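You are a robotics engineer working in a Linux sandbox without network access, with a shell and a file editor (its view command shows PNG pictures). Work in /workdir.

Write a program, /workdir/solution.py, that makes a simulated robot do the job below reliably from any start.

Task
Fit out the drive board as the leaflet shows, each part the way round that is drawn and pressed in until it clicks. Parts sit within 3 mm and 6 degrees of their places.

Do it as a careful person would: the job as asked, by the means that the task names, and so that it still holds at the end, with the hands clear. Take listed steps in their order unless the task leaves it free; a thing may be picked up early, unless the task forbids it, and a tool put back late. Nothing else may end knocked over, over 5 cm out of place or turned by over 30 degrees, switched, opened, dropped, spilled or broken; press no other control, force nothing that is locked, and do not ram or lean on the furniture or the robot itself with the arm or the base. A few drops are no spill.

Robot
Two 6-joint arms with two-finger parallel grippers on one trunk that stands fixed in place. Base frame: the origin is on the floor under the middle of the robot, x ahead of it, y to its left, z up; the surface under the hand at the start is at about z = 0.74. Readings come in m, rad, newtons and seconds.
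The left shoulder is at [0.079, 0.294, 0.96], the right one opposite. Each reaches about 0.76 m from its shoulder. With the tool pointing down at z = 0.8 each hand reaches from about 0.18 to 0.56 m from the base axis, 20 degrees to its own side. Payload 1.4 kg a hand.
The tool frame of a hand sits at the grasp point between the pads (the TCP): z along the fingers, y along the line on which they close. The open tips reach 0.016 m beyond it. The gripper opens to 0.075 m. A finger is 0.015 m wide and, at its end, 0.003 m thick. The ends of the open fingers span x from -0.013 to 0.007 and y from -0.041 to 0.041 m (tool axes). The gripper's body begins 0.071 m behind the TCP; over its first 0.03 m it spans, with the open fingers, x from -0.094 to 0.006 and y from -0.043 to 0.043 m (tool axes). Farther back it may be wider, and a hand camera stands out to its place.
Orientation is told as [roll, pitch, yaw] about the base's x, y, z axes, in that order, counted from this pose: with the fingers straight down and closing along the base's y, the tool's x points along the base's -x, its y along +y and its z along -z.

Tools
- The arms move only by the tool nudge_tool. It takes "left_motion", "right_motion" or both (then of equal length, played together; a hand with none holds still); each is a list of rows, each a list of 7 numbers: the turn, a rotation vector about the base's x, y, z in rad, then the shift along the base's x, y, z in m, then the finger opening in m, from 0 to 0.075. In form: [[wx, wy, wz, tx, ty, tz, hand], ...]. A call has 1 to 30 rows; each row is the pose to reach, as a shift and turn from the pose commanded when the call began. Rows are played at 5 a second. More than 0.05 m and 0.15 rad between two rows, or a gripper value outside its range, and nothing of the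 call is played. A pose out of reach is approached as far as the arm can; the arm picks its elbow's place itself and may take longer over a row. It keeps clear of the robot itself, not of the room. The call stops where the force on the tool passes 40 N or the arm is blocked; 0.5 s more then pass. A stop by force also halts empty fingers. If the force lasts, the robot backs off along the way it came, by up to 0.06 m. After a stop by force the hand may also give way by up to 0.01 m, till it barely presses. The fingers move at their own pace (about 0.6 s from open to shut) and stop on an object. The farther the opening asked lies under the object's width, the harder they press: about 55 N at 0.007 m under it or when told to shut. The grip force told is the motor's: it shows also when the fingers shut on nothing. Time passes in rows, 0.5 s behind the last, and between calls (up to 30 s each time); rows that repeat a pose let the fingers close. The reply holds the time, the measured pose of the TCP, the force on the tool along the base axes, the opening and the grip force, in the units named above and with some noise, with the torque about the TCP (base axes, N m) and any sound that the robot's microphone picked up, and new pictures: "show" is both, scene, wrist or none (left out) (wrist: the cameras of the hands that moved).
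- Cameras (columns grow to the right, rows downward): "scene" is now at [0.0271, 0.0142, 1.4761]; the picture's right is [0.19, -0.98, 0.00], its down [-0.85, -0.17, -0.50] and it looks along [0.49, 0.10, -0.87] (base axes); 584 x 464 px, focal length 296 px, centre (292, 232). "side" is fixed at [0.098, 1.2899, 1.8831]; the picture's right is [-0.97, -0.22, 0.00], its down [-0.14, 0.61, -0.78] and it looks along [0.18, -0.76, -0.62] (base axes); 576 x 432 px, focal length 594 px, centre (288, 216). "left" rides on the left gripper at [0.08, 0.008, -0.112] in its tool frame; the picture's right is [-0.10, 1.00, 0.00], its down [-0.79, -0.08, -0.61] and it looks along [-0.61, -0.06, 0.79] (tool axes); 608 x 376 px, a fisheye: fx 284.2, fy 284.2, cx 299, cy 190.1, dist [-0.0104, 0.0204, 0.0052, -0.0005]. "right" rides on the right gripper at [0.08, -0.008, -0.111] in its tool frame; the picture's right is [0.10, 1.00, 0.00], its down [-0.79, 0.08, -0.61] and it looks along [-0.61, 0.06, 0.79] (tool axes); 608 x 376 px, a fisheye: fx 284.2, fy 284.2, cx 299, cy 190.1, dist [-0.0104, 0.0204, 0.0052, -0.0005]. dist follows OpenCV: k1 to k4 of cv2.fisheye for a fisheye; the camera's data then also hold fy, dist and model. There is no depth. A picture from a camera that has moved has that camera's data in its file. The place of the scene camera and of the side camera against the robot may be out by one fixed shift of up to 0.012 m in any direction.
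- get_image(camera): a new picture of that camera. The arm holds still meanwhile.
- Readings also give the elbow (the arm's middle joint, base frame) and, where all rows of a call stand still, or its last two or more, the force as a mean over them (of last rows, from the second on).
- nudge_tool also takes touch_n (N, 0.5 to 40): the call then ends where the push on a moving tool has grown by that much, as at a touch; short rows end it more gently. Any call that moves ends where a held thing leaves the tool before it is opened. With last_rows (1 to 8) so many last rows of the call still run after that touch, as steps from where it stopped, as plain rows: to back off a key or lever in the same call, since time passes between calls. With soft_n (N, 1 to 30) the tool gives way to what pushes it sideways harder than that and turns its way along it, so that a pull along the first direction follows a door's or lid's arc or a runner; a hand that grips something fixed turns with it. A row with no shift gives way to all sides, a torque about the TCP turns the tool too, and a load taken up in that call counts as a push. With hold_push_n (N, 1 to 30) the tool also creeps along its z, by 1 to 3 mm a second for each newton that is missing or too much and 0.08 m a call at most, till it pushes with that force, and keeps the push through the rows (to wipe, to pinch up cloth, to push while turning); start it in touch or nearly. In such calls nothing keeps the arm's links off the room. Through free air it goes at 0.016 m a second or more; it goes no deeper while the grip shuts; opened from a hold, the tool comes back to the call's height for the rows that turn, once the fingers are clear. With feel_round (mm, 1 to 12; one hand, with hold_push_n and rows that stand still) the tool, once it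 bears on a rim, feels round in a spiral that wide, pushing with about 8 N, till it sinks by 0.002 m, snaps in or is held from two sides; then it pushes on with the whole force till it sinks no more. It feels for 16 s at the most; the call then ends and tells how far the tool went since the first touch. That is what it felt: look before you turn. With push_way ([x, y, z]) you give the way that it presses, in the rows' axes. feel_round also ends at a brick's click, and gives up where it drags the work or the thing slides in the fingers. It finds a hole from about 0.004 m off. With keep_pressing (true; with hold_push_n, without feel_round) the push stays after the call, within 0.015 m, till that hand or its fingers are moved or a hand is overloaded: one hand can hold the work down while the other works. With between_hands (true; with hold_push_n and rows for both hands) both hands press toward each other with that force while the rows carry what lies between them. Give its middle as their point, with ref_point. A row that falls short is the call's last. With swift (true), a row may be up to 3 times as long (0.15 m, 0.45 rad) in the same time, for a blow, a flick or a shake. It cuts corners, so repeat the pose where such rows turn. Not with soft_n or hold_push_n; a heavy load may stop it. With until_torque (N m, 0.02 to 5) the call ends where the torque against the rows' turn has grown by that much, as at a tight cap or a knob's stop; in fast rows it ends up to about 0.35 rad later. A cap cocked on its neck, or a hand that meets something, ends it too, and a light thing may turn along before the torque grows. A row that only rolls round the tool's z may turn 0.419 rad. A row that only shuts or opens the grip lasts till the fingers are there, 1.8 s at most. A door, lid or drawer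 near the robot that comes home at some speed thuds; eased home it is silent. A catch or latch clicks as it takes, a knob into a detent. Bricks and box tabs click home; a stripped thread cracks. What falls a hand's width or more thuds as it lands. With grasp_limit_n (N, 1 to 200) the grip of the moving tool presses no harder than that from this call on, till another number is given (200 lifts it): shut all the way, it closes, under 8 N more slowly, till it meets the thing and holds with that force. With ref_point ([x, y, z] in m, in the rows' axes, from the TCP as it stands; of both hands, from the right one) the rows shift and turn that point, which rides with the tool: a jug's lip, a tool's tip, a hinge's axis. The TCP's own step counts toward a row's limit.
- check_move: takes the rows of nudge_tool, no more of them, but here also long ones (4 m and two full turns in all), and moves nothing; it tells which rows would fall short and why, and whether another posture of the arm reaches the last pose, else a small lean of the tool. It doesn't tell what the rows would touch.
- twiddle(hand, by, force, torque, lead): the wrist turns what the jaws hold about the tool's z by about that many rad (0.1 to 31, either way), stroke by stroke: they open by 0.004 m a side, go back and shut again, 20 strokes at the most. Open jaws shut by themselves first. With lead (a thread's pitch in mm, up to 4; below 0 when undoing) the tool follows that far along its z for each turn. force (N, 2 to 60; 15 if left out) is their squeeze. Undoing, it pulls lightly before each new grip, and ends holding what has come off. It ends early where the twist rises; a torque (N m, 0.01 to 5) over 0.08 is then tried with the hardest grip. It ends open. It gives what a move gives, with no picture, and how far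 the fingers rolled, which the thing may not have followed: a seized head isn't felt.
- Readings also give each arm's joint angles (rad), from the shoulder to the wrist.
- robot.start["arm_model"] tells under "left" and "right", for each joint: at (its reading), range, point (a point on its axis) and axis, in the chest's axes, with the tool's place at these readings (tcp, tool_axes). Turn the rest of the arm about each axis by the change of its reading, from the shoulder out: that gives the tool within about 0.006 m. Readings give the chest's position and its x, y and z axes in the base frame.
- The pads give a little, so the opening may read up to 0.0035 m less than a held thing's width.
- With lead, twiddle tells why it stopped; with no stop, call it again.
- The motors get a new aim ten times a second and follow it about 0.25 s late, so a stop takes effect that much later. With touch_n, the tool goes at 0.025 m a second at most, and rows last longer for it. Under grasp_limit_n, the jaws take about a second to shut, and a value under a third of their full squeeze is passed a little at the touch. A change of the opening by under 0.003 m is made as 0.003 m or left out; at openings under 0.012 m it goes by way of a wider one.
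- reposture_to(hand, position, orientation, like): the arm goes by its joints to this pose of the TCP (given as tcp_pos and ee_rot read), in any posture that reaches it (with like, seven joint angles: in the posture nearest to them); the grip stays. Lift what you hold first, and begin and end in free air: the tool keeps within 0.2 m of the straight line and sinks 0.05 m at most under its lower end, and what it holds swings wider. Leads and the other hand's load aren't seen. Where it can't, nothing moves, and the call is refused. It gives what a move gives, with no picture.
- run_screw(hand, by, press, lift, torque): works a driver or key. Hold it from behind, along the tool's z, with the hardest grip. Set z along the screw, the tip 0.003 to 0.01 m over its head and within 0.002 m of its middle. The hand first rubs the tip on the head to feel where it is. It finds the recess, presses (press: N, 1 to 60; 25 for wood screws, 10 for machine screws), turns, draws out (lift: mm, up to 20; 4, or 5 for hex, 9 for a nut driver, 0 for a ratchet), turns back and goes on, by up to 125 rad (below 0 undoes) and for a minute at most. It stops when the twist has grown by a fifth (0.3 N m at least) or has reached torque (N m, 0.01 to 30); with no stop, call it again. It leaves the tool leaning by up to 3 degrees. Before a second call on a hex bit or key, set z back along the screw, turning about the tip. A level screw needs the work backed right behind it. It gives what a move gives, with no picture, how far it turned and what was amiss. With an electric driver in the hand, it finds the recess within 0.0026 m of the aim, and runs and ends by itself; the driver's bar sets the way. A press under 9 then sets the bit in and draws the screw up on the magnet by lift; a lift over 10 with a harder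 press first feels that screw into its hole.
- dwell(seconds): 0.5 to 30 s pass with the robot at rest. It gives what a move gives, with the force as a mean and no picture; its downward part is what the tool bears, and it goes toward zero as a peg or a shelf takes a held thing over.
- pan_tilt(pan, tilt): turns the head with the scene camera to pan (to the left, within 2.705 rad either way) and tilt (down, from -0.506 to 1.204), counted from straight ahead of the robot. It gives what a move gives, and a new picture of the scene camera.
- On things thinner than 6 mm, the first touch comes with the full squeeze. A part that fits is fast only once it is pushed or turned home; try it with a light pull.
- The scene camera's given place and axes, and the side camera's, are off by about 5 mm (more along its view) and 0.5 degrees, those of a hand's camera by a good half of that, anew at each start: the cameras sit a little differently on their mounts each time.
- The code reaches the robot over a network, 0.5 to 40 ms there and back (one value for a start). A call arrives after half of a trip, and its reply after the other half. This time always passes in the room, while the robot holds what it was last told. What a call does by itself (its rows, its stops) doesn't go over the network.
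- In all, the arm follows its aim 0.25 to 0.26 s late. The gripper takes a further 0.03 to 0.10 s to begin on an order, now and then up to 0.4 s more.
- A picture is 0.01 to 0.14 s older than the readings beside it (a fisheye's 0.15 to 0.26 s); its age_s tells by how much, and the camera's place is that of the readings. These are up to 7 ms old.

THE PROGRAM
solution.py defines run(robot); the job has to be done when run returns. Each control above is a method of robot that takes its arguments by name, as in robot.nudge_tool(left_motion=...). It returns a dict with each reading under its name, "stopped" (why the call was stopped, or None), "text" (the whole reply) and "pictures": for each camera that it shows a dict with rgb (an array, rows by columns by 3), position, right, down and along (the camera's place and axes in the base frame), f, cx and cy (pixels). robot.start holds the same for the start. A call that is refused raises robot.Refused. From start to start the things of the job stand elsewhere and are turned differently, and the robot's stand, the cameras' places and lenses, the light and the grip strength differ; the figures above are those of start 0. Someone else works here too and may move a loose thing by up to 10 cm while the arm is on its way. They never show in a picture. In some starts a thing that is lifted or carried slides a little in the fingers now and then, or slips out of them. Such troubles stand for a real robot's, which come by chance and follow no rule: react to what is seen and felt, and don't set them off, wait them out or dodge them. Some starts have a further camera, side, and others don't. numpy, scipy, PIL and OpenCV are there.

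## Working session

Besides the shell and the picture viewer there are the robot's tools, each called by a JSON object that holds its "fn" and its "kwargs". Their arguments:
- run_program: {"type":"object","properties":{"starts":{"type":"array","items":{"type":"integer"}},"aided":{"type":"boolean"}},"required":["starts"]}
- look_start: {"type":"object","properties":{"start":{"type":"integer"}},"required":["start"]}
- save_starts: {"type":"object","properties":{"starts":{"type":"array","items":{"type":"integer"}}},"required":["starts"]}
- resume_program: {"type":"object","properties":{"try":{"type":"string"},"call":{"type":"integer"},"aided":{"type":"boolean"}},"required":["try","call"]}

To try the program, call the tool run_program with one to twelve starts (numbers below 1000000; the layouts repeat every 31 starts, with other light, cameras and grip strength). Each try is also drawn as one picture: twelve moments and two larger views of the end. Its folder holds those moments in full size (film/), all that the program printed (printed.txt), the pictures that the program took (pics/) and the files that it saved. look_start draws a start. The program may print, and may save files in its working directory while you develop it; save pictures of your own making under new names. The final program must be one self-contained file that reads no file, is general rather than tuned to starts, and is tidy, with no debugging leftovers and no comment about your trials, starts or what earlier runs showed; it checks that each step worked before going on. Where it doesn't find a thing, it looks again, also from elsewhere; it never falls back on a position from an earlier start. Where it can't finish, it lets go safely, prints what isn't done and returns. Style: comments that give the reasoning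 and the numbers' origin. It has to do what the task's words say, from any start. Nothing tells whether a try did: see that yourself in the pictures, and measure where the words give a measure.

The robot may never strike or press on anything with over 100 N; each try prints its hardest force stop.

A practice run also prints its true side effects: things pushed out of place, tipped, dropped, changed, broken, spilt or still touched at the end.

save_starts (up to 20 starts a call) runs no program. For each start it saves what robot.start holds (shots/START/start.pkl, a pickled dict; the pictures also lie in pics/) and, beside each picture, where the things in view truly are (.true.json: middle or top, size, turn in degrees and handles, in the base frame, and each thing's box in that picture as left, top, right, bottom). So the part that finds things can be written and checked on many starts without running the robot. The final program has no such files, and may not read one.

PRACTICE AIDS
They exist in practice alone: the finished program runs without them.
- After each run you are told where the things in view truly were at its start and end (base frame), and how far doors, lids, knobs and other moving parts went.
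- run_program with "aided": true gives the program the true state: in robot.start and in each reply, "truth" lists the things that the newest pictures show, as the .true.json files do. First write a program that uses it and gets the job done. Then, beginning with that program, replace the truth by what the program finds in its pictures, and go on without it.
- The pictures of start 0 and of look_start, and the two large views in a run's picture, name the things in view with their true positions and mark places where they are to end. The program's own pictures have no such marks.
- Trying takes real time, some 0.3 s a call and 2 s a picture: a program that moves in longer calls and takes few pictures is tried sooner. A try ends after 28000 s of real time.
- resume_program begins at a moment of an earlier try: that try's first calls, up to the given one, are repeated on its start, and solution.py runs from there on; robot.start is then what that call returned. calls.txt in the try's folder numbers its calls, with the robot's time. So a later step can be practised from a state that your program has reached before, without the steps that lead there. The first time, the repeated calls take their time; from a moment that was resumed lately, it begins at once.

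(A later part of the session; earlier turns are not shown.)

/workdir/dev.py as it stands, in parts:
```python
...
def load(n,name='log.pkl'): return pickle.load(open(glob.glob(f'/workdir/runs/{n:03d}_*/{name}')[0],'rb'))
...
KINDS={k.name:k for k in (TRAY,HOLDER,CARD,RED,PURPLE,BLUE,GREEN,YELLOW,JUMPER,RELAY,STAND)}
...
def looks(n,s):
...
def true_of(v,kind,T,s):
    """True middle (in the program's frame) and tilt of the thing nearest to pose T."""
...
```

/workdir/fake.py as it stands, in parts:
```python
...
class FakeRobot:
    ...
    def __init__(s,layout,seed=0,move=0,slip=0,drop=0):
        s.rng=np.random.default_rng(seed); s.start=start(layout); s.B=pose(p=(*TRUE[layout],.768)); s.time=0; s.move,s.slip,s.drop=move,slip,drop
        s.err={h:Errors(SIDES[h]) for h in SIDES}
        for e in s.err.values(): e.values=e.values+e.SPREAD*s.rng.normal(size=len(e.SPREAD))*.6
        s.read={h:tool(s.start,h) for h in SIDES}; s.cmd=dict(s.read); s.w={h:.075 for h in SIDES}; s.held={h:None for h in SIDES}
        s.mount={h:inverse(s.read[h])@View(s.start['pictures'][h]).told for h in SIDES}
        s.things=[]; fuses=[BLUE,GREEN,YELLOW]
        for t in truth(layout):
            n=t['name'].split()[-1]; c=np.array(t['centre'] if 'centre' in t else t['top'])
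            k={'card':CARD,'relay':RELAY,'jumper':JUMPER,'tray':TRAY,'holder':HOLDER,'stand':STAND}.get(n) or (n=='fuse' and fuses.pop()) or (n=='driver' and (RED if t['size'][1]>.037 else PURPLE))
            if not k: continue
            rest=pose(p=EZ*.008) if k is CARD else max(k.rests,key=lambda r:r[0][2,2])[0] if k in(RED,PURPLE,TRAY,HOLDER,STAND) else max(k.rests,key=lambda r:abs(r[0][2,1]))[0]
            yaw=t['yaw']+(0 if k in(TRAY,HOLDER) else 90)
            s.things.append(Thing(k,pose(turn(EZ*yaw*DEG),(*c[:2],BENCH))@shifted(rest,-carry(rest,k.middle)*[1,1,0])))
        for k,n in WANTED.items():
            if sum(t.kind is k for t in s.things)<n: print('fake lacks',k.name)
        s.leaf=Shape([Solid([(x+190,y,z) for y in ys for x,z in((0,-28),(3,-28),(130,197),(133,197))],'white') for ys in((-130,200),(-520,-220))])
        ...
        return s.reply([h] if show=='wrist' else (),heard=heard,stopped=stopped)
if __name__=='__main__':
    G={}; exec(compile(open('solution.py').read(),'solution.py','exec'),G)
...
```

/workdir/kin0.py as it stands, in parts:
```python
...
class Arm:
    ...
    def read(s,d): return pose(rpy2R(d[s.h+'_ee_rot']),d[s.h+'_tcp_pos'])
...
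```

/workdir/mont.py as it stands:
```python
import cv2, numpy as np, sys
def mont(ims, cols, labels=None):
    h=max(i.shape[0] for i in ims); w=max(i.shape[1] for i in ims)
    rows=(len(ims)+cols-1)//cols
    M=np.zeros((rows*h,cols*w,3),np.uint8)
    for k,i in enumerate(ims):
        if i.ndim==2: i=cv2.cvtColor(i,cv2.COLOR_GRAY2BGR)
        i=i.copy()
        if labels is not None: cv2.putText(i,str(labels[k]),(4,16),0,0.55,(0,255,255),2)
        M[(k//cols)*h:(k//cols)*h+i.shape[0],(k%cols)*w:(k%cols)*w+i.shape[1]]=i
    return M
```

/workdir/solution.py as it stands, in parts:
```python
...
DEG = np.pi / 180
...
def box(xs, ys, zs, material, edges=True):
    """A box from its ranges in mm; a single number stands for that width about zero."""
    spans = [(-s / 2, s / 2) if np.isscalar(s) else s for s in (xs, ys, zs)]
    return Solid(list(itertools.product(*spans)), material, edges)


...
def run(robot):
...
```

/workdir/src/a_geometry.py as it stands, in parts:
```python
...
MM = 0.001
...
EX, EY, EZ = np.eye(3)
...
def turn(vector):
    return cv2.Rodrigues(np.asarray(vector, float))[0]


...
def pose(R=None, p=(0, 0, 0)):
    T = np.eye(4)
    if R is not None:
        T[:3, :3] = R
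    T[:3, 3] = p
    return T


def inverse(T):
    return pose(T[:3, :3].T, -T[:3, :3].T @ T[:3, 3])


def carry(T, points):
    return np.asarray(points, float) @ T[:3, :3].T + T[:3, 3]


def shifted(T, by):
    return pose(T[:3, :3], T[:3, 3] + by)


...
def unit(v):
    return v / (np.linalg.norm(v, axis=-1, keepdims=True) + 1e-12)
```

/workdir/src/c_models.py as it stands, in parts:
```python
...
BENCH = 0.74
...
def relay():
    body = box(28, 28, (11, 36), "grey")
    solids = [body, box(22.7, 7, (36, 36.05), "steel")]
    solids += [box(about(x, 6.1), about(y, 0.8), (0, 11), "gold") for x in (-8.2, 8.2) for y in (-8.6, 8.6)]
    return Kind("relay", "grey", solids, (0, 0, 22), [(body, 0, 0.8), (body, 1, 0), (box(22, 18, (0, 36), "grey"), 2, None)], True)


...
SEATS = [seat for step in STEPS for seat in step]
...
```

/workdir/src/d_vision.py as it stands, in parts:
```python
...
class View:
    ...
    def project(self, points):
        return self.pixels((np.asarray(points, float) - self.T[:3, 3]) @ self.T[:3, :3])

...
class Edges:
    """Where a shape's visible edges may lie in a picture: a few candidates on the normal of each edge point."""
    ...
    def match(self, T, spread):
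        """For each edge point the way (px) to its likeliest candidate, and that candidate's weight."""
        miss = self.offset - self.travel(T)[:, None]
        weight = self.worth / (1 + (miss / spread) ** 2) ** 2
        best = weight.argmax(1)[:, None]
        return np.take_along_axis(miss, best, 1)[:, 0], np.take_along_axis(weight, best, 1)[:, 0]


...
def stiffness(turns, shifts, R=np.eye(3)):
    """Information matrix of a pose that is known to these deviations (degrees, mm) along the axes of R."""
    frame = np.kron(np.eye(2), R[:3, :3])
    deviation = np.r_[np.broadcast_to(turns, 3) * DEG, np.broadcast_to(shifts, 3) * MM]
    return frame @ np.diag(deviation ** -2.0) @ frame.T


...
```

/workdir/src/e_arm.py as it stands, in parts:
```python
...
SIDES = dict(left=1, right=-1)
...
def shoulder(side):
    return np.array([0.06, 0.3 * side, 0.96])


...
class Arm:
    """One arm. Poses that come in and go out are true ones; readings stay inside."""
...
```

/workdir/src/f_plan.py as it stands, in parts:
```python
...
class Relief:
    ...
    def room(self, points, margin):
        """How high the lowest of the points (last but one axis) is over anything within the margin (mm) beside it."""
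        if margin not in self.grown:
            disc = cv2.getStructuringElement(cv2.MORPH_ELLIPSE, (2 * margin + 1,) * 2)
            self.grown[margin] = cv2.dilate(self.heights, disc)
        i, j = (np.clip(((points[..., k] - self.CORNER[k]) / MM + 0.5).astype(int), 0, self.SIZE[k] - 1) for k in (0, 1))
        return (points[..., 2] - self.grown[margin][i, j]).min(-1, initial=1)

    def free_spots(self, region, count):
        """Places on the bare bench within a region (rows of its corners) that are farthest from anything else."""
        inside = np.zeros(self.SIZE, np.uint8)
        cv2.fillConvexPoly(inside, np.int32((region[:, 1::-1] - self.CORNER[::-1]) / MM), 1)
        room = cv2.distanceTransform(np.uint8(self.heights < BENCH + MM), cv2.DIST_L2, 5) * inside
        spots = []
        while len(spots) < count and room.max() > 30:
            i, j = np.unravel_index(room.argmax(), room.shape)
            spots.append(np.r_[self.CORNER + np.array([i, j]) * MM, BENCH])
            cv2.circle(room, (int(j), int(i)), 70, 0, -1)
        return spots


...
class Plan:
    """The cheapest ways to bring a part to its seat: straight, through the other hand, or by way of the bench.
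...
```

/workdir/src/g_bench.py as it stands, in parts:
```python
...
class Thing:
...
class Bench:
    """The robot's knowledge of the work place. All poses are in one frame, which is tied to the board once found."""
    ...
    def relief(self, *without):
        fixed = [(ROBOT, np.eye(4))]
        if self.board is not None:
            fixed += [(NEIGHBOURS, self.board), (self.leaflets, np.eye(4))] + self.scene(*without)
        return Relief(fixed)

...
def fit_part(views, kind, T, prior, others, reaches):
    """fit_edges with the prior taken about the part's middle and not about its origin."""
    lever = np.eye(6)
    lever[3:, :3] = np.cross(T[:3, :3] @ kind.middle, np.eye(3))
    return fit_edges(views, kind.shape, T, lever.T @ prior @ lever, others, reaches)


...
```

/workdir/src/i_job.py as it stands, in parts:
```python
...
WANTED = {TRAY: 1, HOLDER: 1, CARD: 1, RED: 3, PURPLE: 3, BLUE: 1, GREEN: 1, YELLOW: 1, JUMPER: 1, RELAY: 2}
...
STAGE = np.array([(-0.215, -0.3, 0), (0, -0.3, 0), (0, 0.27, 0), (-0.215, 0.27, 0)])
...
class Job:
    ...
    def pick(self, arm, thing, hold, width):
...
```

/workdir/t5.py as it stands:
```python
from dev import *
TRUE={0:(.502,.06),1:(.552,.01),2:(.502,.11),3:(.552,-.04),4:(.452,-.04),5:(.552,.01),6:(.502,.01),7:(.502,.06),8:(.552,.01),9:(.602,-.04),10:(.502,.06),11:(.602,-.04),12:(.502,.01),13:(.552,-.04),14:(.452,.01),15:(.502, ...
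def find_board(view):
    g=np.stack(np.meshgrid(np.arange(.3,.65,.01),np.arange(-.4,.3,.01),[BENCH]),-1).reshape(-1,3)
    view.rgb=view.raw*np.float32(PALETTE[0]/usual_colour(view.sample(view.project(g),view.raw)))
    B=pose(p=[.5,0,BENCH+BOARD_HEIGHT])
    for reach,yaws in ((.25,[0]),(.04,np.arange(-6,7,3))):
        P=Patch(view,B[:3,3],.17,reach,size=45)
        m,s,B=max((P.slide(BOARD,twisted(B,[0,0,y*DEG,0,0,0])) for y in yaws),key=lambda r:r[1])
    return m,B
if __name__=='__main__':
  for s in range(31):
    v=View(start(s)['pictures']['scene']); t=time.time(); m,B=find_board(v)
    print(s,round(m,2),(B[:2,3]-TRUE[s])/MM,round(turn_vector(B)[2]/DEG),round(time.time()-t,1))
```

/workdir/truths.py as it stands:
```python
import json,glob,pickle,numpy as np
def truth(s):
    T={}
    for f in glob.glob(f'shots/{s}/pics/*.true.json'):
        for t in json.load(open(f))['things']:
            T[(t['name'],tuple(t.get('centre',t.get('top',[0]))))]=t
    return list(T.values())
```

View /workdir/v/a.png

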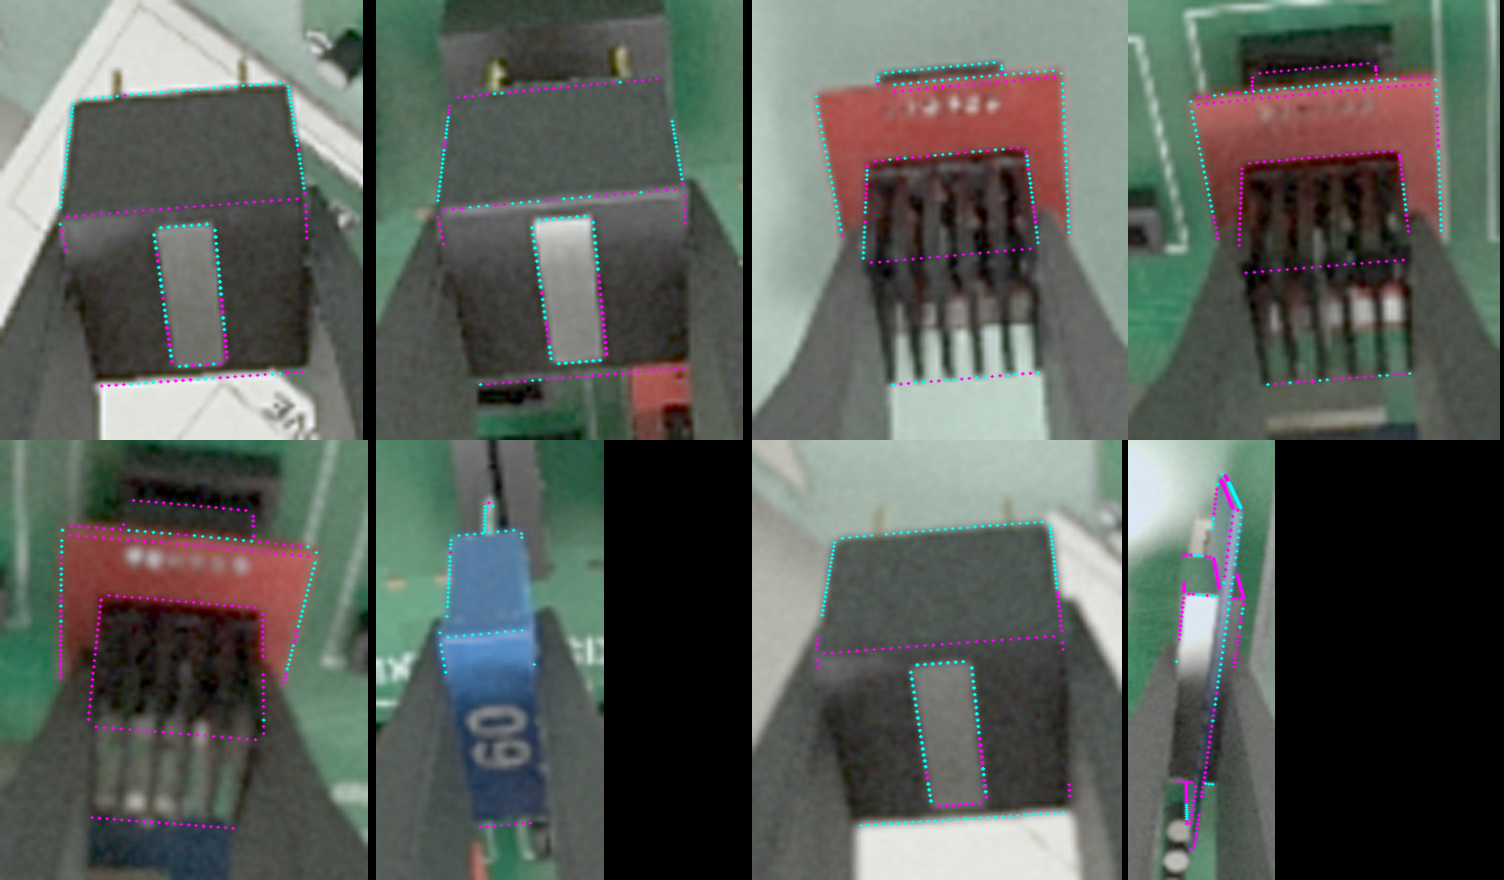

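```bash
cd /workdir && cat > t19.py <<'EOF'
from dev import *
import collections
def edge_ids(shape,spacing=1.0):
    ids=[]
    for k,s in enumerate(shape.solids):
        for i,j in s.edges:
            a,b=s.points[i],s.points[j]; n=int(min(np.linalg.norm(b-a)/(spacing*MM),60)); ids+=[(k,tuple(np.round((a+b)/2/MM,1).tolist()))]*n
    return ids
def data(word,runs):
    for n,s in runs:
        for v in looks(n,s):
            if v.held and word in v.held[0]:
                k=KINDS[v.held[0]]; T=v.held[1]; r=true_of(v,k,T,s)
                if r is None or np.linalg.norm(T[:2,3]-v.B[:2,3])>.13 or T[2,2]<.95: continue
                yield s,v,k,T,r
if __name__=='__main__':
  for word in sys.argv[1:]:
    res=collections.defaultdict(list)
    for s,v,k,T,r in data(word,[(11,s) for s in (4,17,14,20)]):
        c=carry(T,k.middle); ray=unit(c-v.T[:3,3]); T=shifted(T,ray*((r[0]-c)@ray))
        if r[1]<=1: T=pose(turn(np.cross(T[:3,2],EZ))@T[:3,:3],T[:3,3]+(T[:3,:3]-turn(np.cross(T[:3,2],EZ))@T[:3,:3])@k.middle)
        else: continue
        T=fit_part([v],k,T,stiffness(.2,(2,2,.05),v.T[:3,:3]@turn(np.cross(EZ,ray@v.T[:3,:3]))),v.scene,(5,4)).T
        E=Edges(v,k.shape,T,v.scene,4); m,w=E.match(T,3.); ids=edge_ids(k.shape)
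        for i,uv,ac,a,b,p in zip(E.index,E.uv,E.across,m,w,E.points):
            cen=v.project(carry(T,k.shape.solids[ids[i][0]].centre)); d=np.linalg.norm(carry(T,p)-v.T[:3,3])
            q=np.array(ids[i][1]); 
            if k.either_way and (inverse(T)@v.T)[0,3]>0: q=q*[-1,-1,1]
            if b>.15: res[(ids[i][0],tuple(np.round(q+0.,1).tolist()))].append(a*np.sign((uv-cen)@ac)*d/v.f[0]/MM)
    print(word)
    for key in sorted(res):
        if len(res[key])>25: print('  ',key,len(res[key]),round(np.median(res[key]),2),round(np.std(res[key]),2))
EOF
python3 t19.py relay fuse red card
```

```text
relay
   (0, (-14.0, -14.0, 23.5)) 851 -0.45 0.25
   (0, (-14.0, 0.0, 11.0)) 449 -0.23 0.36
   (0, (-14.0, 0.0, 36.0)) 987 0.02 0.12
   (0, (-14.0, 14.0, 23.5)) 571 -0.18 0.36
   (0, (0.0, -14.0, 36.0)) 179 -0.13 0.46
   (0, (0.0, 14.0, 36.0)) 232 -0.32 0.27
   (0, (14.0, 0.0, 36.0)) 402 -0.32 0.51
   (1, (-11.4, 0.0, 36.0)) 518 -0.04 0.12
   (1, (0.0, -3.5, 36.0)) 1628 -0.07 0.12
   (1, (0.0, 3.5, 36.0)) 1559 -0.66 0.18
   (1, (11.4, 0.0, 36.0)) 497 -0.33 0.19
fuse
   (0, (-14.5, -4.4, 21.2)) 79 0.0 0.35
   (0, (-14.5, 0.0, 12.0)) 63 -0.07 0.21
   (0, (-14.5, 4.4, 21.2)) 33 0.2 0.22
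   (1, (-15.0, 0.0, 34.0)) 80 0.05 0.16
   (1, (0.0, -5.0, 34.0)) 51 0.31 0.2
   (1, (0.0, 5.0, 34.0)) 43 0.08 0.12
   (2, (-11.9, -0.5, 6.0)) 42 0.01 0.12
red
   (0, (-10.0, -10.0, 20.6)) 159 -0.08 0.33
   (0, (-10.0, 10.0, 20.6)) 33 -0.18 0.19
   (0, (0.0, -10.0, 10.6)) 148 -0.15 0.1
   (0, (0.0, -10.0, 30.6)) 133 -0.08 0.15
   (0, (0.0, 10.0, 30.6)) 145 -0.4 0.42
   (0, (10.0, -10.0, 20.6)) 91 -0.03 0.17
   (0, (10.0, 0.0, 30.6)) 27 -0.22 0.27
   (1, (-20.0, 0.0, 9.0)) 63 -0.15 0.24
   (1, (-20.0, 0.0, 10.6)) 304 -0.02 0.3
   (1, (0.0, -15.0, 9.0)) 300 -0.08 0.21
   (1, (0.0, -15.0, 10.6)) 187 0.01 0.2
   (1, (0.0, 15.0, 10.6)) 99 -0.05 0.25
   (1, (20.0, 0.0, 10.6)) 300 -0.06 0.13
   (2, (14.4, 0.0, 10.6)) 305 -0.0 0.13
   (2, (16.5, -11.2, 10.6)) 80 -0.09 0.09
   (2, (16.5, 11.2, 10.6)) 55 -0.02 0.1
   (2, (18.6, 0.0, 10.6)) 432 -0.01 0.07
card
   (0, (-8.0, -22.0, 39.0)) 277 0.01 0.26
   (0, (-8.0, 0.0, 24.0)) 264 0.14 0.18
   (0, (-8.0, 0.0, 54.0)) 275 -0.22 0.32
   (0, (-8.0, 22.0, 39.0)) 38 0.04 0.51
   (0, (-4.4, -22.0, 24.0)) 26 -0.27 0.4
   (0, (-4.4, -22.0, 54.0)) 82 -0.1 0.21
   (0, (-4.4, 22.0, 24.0)) 27 -0.08 0.14
   (0, (-4.4, 22.0, 54.0)) 113 -0.04 0.16
   (0, (-0.8, 0.0, 54.0)) 264 -0.06 0.12
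   (1, (-0.8, -40.0, 32.0)) 699 -0.08 0.4
   (1, (-0.8, 0.0, 8.0)) 313 -0.05 0.17
   (1, (-0.8, 0.0, 56.0)) 672 0.08 0.19
   (1, (-0.8, 40.0, 32.0)) 218 -0.2 0.13
   (1, (0.8, -40.0, 32.0)) 82 0.03 0.11
   (1, (0.8, 0.0, 56.0)) 312 -0.02 0.26
   (1, (0.8, 40.0, 32.0)) 268 0.06 0.29
   (2, (2.3, -22.0, 24.0)) 29 -0.21 0.11
   (2, (2.3, -22.0, 54.0)) 48 -0.04 0.18
   (2, (2.3, 22.0, 54.0)) 47 -0.07 0.09
   (2, (3.8, -22.0, 39.0)) 213 -0.01 0.14
   (2, (3.8, 0.0, 54.0)) 69 -0.14 0.31
   (2, (3.8, 22.0, 39.0)) 84 -0.03 0.26
   (3, (-0.8, -34.5, 4.0)) 52 -0.74 0.46
   (3, (-0.8, -6.0, 0.0)) 254 -0.06 0.46
   (3, (-0.8, -6.0, 8.0)) 201 0.02 0.16
   (3, (-0.8, 22.5, 4.0)) 40 -0.7 0.08
```

```bash
cd /workdir && python3 - <<'EOF'
p='src/c_models.py'; s=open(p).read()
s=s.replace('''    solids = [body, box(22.7, 7, (36, 36.05), "steel")]''','''    solids = [box(27.5, 27.5, (11.15, 35.9), "grey"), box(22.4, 6.3, (35.9, 35.95), "steel")]  # its edges are rounded''')
open(p,'w').write(s)
EOF
cat > t.py <<'EOF'
from t19 import *
for word in ('relay','fuse','red','card'):
    E=[]
    for s,v,k,T,r in data(word,[(11,s) for s in (4,17,14,20)]):
        c=carry(T,k.middle); ray=unit(c-v.T[:3,3]); T=shifted(T,ray*((r[0]-c)@ray))
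        tl=v.T@inverse(v.M)
        f=fit_part([v],k,T,stiffness((.7,10,.7),(10,.4,10),tl),v.scene,(5,3,2))
        sd=np.sqrt(np.diag(np.linalg.inv(f.information+stiffness((.7,10,.7),(10,.4,10),tl))))/U
        E.append(((carry(f.T,k.middle)-r[0])@ray/MM,np.arccos(f.T[2,2])/DEG-r[1],f.share,sd[:3].max(),sd[3:].max()))
    print(word,len(E),np.mean(E,0),np.std(E,0))
EOF
python3 t.py
cat > t.py <<'EOF'
from fake import *
import cProfile,pstats
G={}; exec(compile(open('solution.py').read(),'solution.py','exec'),G)
rb=FakeRobot(4); os.chdir('/tmp'); G['VERB'][0]=0; G['say']=lambda *a:None
cProfile.run("G['run'](rb)",'/tmp/prof'); pstats.Stats('/tmp/prof').sort_stats('cumtime').print_stats('solution',45)
EOF
python3 t.py | cut -c1-130 | tail -50
```

```text
relay 43 [ 2.14 -0.16  0.42  0.68  0.77] [0.8  0.78 0.07 0.08 0.15]
fuse 24 [-0.27 -0.91  0.3   1.18  2.05] [2.79 1.23 0.08 0.12 0.37]
red 31 [0.37 0.01 0.31 1.48 0.78] [0.96 2.41 0.04 0.48 0.18]
card 22 [ 0.69 -0.    0.42  0.51  0.79] [0.45 0.53 0.1  0.1  0.33]
   List reduced from 174 to 45 due to restriction <45>

   ncalls  tottime  percall  cumtime  percall filename:lineno(function)
        1    0.003    0.003  156.165  156.165 solution.py:1643(run)
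        6    0.001    0.000   85.313   14.219 solution.py:1555(fit)
        1    0.002    0.002   69.571   69.571 solution.py:1396(survey)
  337/132    0.002    0.000   65.555    0.497 solution.py:1601(<lambda>)
      197    0.003    0.000   51.208    0.260 solution.py:1587(g)
      196    0.001    0.000   50.848    0.259 solution.py:1639(_)
      196    0.008    0.000   50.847    0.259 solution.py:714(play)
       10    0.007    0.001   47.972    4.797 solution.py:1261(search)
       42    0.131    0.003   42.819    1.019 solution.py:1237(examine)
       36    0.005    0.000   42.562    1.182 solution.py:1340(travel)
       60    0.005    0.000   32.356    0.539 solution.py:1603(_)
       60    0.003    0.000   31.658    0.528 solution.py:1428(look)
       86    0.001    0.000   29.134    0.339 solution.py:722(wait)
       68    0.001    0.000   28.128    0.414 solution.py:776(picture)
     2951    0.201    0.000   26.892    0.009 solution.py:843(room)
     1305    0.020    0.000   26.225    0.020 solution.py:1327(is_free)
        5    0.000    0.000   23.733    4.747 solution.py:1621(_)
        5    0.001    0.000   23.731    4.746 solution.py:1538(plug)
      673    0.002    0.000   23.407    0.035 solution.py:1353(<genexpr>)
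      382    0.422    0.001   20.929    0.055 solution.py:451(fit_edges)
        3    0.001    0.000   20.777    6.926 solution.py:1509(hand_over)
       80    0.004    0.000   20.687    0.259 solution.py:725(follow)
        6    0.001    0.000   19.685    3.281 solution.py:1465(pick)
     4724    0.938    0.000   19.496    0.004 solution.py:530(best)
     2693    1.062    0.000   19.451    0.007 solution.py:380(__init__)
     3920    0.036    0.000   17.405    0.004 solution.py:542(slide)
     8854   13.316    0.002   16.618    0.002 solution.py:124(cast)
       15    0.003    0.000   15.948    1.063 solution.py:1392(park)
      312    0.011    0.000   15.116    0.048 solution.py:1283(fit_part)
      270    0.048    0.000   10.431    0.039 solution.py:1290(agreement)
       18    0.001    0.000    9.913    0.551 solution.py:1613(_)
       18    0.001    0.000    9.900    0.550 solution.py:1451(refit)
        7    0.001    0.000    8.587    1.227 solution.py:1005(__init__)
        6    0.001    0.000    7.813    1.302 solution.py:971(holds_of)
        5    2.673    0.535    7.811    1.562 solution.py:905(__init__)
       68    0.007    0.000    7.465    0.110 solution.py:1189(locate_camera)
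     2693    2.069    0.001    6.940    0.003 solution.py:402(search)
        5    0.000    0.000    6.120    1.224 solution.py:1624(_)
        5    0.000    0.000    6.113    1.223 solution.py:1529(line_up)
      937    0.122    0.000    5.340    0.006 solution.py:510(__init__)
      469    0.002    0.000    5.140    0.011 solution.py:1263(<genexpr>)
       80    0.068    0.001    5.139    0.064 solution.py:1205(spots)
        7    0.001    0.000    4.515    0.645 solution.py:1041(pick)
     1080    1.191    0.001    3.964    0.004 solution.py:874(box_clearance)
        4    0.008    0.002    3.922    0.981 solution.py:1016(add_passes)
```

```bash
cd /workdir && python3 - <<'EOF'
p='src/c_models.py'; s=open(p).read()
s=s.replace('box(27.5, 27.5, (11.15, 35.9), "grey"), box(22.4, 6.3, (35.9, 35.95), "steel")','box(27.2, 27.2, (11.3, 35.8), "grey"), box(22.2, 6.2, (35.8, 35.85), "steel")')
open(p,'w').write(s)
p='src/f_plan.py'; s=open(p).read()
a=s.index('        if margin not in self.grown:'); b=s.index('    def free_spots')
s=s[:a]+'''        cell = max(margin // 6, 1)
        if margin not in self.grown:
            coarse = cv2.dilate(self.heights, np.ones((cell, cell)), anchor=(0, 0))[::cell, ::cell]
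            disc = cv2.getStructuringElement(cv2.MORPH_ELLIPSE, (2 * (margin // cell) + 1,) * 2)
            self.grown[margin] = cv2.dilate(coarse, disc)
        i, j = (np.clip(((points[..., k] - self.CORNER[k]) / MM + 0.5).astype(int), 0, self.SIZE[k] - 1) for k in (0, 1))
        return (points[..., 2] - self.grown[margin][i // cell, j // cell]).min(-1, initial=1)

'''+s[b:]
open(p,'w').write(s)
EOF
cat > t.py <<'EOF'
from dev import *
from t5 import TRUE
for s in (0,9,14,21):
    B,th=pickle.load(open(f'v/det{s}.pkl','rb'))
    for n,T in th:
        k=KINDS[n]; c=carry(T,k.middle)-B[:3,3]+[*TRUE[s],.768]
        ts=[t for t in truth(s) if t['name'].split()[-1]==n.split()[-1]]
        if not ts or 'driver' in n and s: continue
        t=min(ts,key=lambda t:np.linalg.norm(t['centre']-c))
        ax=2 if abs(T[2,2])<.7 else 0
        print(s,n,round((np.arctan2(T[1,ax],T[0,ax])/DEG-t['yaw'])%360),np.round(T[2,:3],1),t['tilt'],end=' | ')
    print()
EOF
python3 t.py
```

```text
0 scrap tray 89 [-0. -0.  1.] 0 | 0 fuse holder 90 [0. 0. 1.] 0 | 0 processor card 90 [0. 0. 1.] 1 | 0 red driver 90 [-0.  0.  1.] 0 | 0 red driver 90 [ 0. -0.  1.] 0 | 0 red driver 90 [0. 0. 1.] 0 | 0 purple driver 89 [ 0. -0.  1.] 0 | 0 purple driver 90 [ 0. -0.  1.] 0 | 0 purple driver 89 [0. 0. 1.] 0 | 0 blue fuse 179 [-0.  1.  0.] 88 | 0 green fuse 179 [0. 1. 0.] 88 | 0 yellow fuse 180 [0. 1. 0.] 88 | 0 loop jumper 179 [ 0.  1. -0.] 90 | 0 relay 180 [ 0.  1. -0.] 90 | 0 relay 180 [-0.  1.  0.] 90 | 
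9 processor card 89 [ 0. -0.  1.] 1 | 9 blue fuse 180 [0. 1. 0.] 78 | 9 green fuse 180 [0. 1. 0.] 88 | 9 yellow fuse 180 [0. 1. 0.] 88 | 9 loop jumper 180 [-0.  1. -0.] 90 | 9 relay 180 [-0.  1. -0.] 90 | 9 relay 178 [-0.  1. -0.] 90 | 
14 scrap tray 270 [-0. -0.  1.] 0 | 14 fuse holder 90 [ 0. -0.  1.] 0 | 14 processor card 92 [0. 0. 1.] 1 | 14 blue fuse 180 [-0.  1.  0.] 88 | 14 green fuse 180 [-0.  1.  0.] 88 | 14 yellow fuse 94 [-0.  1.  0.] 89 | 14 loop jumper 180 [-0.  1. -0.] 90 | 14 relay 179 [-0.  1. -0.] 90 | 14 relay 179 [-0.  1. -0.] 90 | 
21 scrap tray 90 [-0.  0.  1.] 0 | 21 processor card 90 [0. 0. 1.] 1 | 21 blue fuse 269 [1. 0. 0.] 11 | 21 green fuse 210 [-0.  1.  0.] 68 | 21 yellow fuse 180 [-0.  1.  0.] 88 | 21 loop jumper 181 [0. 1. 0.] 90 | 21 relay 180 [ 0.  1. -0.] 90 | 21 relay 180 [-0.  1. -0.] 90 | 
```

```bash
cd /workdir && python3 - <<'EOF'
p='fake.py'; s=open(p).read()
a=s.index("            yaw=t['yaw']+(0 if"); b=s.index("        for k,n in WANTED.items():")
s=s[:a]+'''            yaw=t['yaw']+90 if rest[2,2]>.9 else t['yaw']+180-np.arctan2(rest[1,2],rest[0,2])/DEG
            s.things.append(Thing(k,pose(turn(EZ*yaw*DEG),(*c[:2],BENCH))@shifted(rest,-carry(rest,k.middle)*[1,1,0]))); s.things[-1].tilt=t['tilt']
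'''+s[b:]
open(p,'w').write(s)
EOF
cat > t20.py <<'EOF'
from fake import *
def setup(s):
    rb=FakeRobot(s); bench=Bench(); bench.board=rb.B; bench.things=rb.things
    arms=[Arm(rb,h) for h in SIDES]; arms[0].other,arms[1].other=arms[::-1]
    return rb,bench,arms
if __name__=='__main__':
  out={}
  for s in map(int,sys.argv[1:]):
    rb,bench,arms=setup(s); B=rb.B; txt=[]
    for seat in SEATS:
        cs=[t for t in bench.things if t.kind is seat.kind and t.seat is None]
        if not cs: continue
        c=cs[0]
        R=bench.relief(c); P=Plan(arms,seat.kind,B@seat.T,R,R.free_spots(carry(B,STAGE),4)); cost,arm,h=P.pick(c.T)
        r=min(np.linalg.norm((c.middle-shoulder(k))[:2]) for k in(1,-1)); m=carry(inverse(B),c.middle)
        if cost>4 or P.seated.min()>2: txt.append(f"{c.kind.name.split()[-1]} {cost:.1f}(seat {P.seated.min():.1f}) r{r:.2f} ({m[0]*1000:.0f},{m[1]*1000:.0f})")
        c.T=B@seat.T; c.seat=seat
    print(s,TRUE[s],'; '.join(txt),flush=True)
EOF
(python3 t20.py $(seq 0 2 30) > /tmp/a.txt 2>&1 & python3 t20.py $(seq 1 2 29) > /tmp/b.txt 2>&1; wait); cat /tmp/a.txt /tmp/b.txt | grep -v lacks | sort -n; cat /tmp/a.txt /tmp/b.txt | grep lacks | sort | uniq -c
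```

```text
0 (0.502, 0.06) fuse 4.3(seat 0.3) r0.29 (-149,251); fuse 5.0(seat 0.3) r0.29 (-159,185); fuse 7.6(seat 0.3) r0.57 (128,231); jumper inf(seat 0.4) r0.56 (116,176)
1 (0.552, 0.01) card 3.7(seat 3.5) r0.57 (69,-217); driver inf(seat 1.5) r0.68 (182,204); fuse 4.5(seat 0.4) r0.36 (-142,210); relay 7.4(seat 0.8) r0.46 (-116,27); jumper 7.5(seat 0.5) r0.41 (-109,142)
2 (0.502, 0.11) fuse 7.2(seat 0.3) r0.49 (51,179); fuse inf(seat 0.3) r0.57 (120,72); relay inf(seat 0.3) r0.61 (117,-65); jumper 6.5(seat 0.5) r0.26 (-202,93)
3 (0.552, -0.04) card 3.5(seat 2.9) r0.62 (120,-169); fuse inf(seat 0.7) r0.66 (126,105); fuse 4.7(seat 0.6) r0.51 (-12,157); jumper inf(seat 0.5) r0.67 (167,205)
4 (0.452, -0.04) fuse 4.2(seat 0.3) r0.35 (-174,64); jumper inf(seat 0.3) r0.57 (136,114)
5 (0.552, 0.01) card 3.7(seat 3.5) r0.60 (103,-249); fuse 10.6(seat 0.5) r0.60 (96,156); fuse 8.2(seat 0.4) r0.66 (165,203); relay inf(seat 0.5) r0.65 (115,56)
6 (0.502, 0.01) card 2.8(seat 2.5) r0.51 (62,-217)
7 (0.502, 0.06) driver 4.6(seat 0.6) r0.61 (124,23); fuse 4.3(seat 0.3) r0.41 (-36,278); jumper inf(seat 0.4) r0.58 (134,170)
8 (0.552, 0.01) card 3.7(seat 3.5) r0.57 (70,-212); driver 4.7(seat 1.0) r0.37 (-125,-238); driver 6.4(seat 1.9) r0.65 (134,-129); driver 4.7(seat 1.5) r0.49 (-7,265); fuse 4.2(seat 0.5) r0.37 (-130,200); fuse 4.5(seat 0.4) r0.39 (-101,262); fuse inf(seat 0.4) r0.59 (84,153); relay 4.1(seat 0.5) r0.58 (91,-310)
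9 (0.602, -0.04) card 4.8(seat 4.8) r0.55 (2,-204); driver 2.4(seat 2.4) r0.45 (-169,82); driver 2.5(seat 2.5) r0.37 (-210,177); driver 3.5(seat 2.2) r0.42 (-156,182); driver 5.0(seat 1.9) r0.35 (-205,240); fuse 4.3(seat 1.4) r0.50 (-76,162); fuse inf(seat 1.1) r0.69 (120,138); fuse inf(seat 0.9) r0.71 (153,208); relay inf(seat 0.8) r0.71 (117,68); jumper 4.6(seat 0.8) r0.51 (-41,260)
10 (0.502, 0.06) fuse 4.5(seat 0.3) r0.57 (128,238); fuse 6.0(seat 0.3) r0.26 (-209,124); relay inf(seat 0.4) r0.63 (130,-13); jumper 8.9(seat 0.4) r0.46 (6,148)
11 (0.602, -0.04) card 4.8(seat 4.8) r0.65 (103,-238); driver 2.4(seat 2.4) r0.41 (-197,120); driver 5.7(seat 2.5) r0.44 (-107,-216); driver 2.2(seat 2.2) r0.51 (-37,-174); driver 5.0(seat 1.9) r0.43 (-112,293); fuse inf(seat 1.1) r0.66 (115,240); fuse inf(seat 0.9) r0.72 (121,30); relay 6.2(seat 0.8) r0.36 (-181,-207); jumper inf(seat 0.8) r0.53 (-48,144)
12 (0.502, 0.01) card 2.8(seat 2.5) r0.56 (118,-241); driver 4.1(seat 0.6) r0.60 (134,112); fuse 7.4(seat 0.3) r0.46 (2,169)
13 (0.552, -0.04) card 2.9(seat 2.9) r0.59 (102,-242); driver 4.6(seat 1.5) r0.45 (-154,44); driver 5.1(seat 1.5) r0.29 (-204,-243); fuse inf(seat 0.7) r0.68 (168,174)
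14 (0.452, 0.01) relay 7.5(seat 0.3) r0.55 (116,-111)
15 (0.502, 0.06) fuse inf(seat 0.3) r0.53 (82,154); fuse 4.9(seat 0.3) r0.39 (-64,162); fuse inf(seat 0.3) r0.61 (116,-122)
16 (0.552, 0.06) card inf(seat 2.8) r0.55 (42,-212); driver 5.2(seat 2.1) r0.36 (-169,80); fuse 8.4(seat 0.4) r0.56 (68,219); fuse 6.0(seat 0.4) r0.42 (-72,268); relay inf(seat 0.8) r0.69 (125,-61); jumper 4.6(seat 0.8) r0.47 (-116,-72)
17 (0.452, 0.01) fuse 7.2(seat 0.3) r0.22 (-209,160); fuse 5.2(seat 0.3) r0.56 (129,77)
18 (0.452, -0.04) 
19 (0.502, 0.01) card 2.8(seat 2.5) r0.44 (-12,-203); fuse 4.8(seat 0.3) r0.39 (-74,150)
20 (0.452, 0.01) relay 4.3(seat 0.3) r0.23 (-170,-250); jumper 8.0(seat 0.3) r0.56 (122,-94)
21 (0.502, -0.04) driver 4.4(seat 0.9) r0.34 (-142,181); fuse 8.1(seat 0.4) r0.53 (44,136); fuse 7.8(seat 0.4) r0.57 (116,-139); jumper 6.7(seat 0.3) r0.58 (131,225)
22 (0.552, 0.01) card 3.7(seat 3.5) r0.59 (90,-205); driver 4.2(seat 1.1) r0.44 (-56,-251); fuse 4.5(seat 0.4) r0.44 (-69,164); fuse inf(seat 0.4) r0.65 (126,-119); relay inf(seat 0.8) r0.68 (188,-268)
23 (0.502, 0.11) card 5.4(seat 1.2) r0.55 (74,-208); driver 4.0(seat 0.7) r0.56 (111,-301); fuse 6.0(seat 0.3) r0.26 (-188,251); fuse 6.1(seat 0.3) r0.48 (35,257); fuse 6.2(seat 0.3) r0.30 (-160,101); relay inf(seat 0.3) r0.62 (131,-50)
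24 (0.502, 0.01) card 2.8(seat 2.5) r0.52 (70,-242); fuse inf(seat 0.4) r0.65 (138,-22); fuse 8.0(seat 0.3) r0.46 (-4,149)
25 (0.552, -0.04) card 2.9(seat 2.9) r0.46 (-32,-246); driver 4.7(seat 1.5) r0.57 (71,285); driver 4.1(seat 0.9) r0.37 (-139,223); relay 4.3(seat 0.4) r0.28 (-215,-199); jumper inf(seat 0.5) r0.68 (131,23)
26 (0.552, -0.04) card 2.9(seat 2.9) r0.57 (74,-255); driver 4.3(seat 1.2) r0.50 (5,-256); fuse 6.9(seat 0.6) r0.65 (141,210); jumper 6.7(seat 0.5) r0.58 (58,165)
27 (0.552, -0.04) card 3.0(seat 2.9) r0.59 (97,-195); driver 4.6(seat 1.5) r0.46 (-33,-251); driver 4.3(seat 1.2) r0.44 (-155,28); driver 4.1(seat 0.9) r0.39 (-149,145); fuse inf(seat 0.7) r0.66 (131,-29)
28 (0.502, 0.01) card 2.8(seat 2.5) r0.58 (118,-157); fuse 4.2(seat 0.3) r0.58 (124,168); fuse 5.0(seat 0.3) r0.33 (-236,-50)
29 (0.452, -0.04) fuse inf(seat 0.3) r0.59 (122,46); jumper inf(seat 0.3) r0.58 (126,-7)
30 (0.502, 0.06) fuse 7.5(seat 0.3) r0.56 (116,176); fuse 4.6(seat 0.3) r0.26 (-178,250); fuse 6.0(seat 0.3) r0.24 (-214,173)
      9 fake lacks fuse holder
     12 fake lacks scrap tray
```

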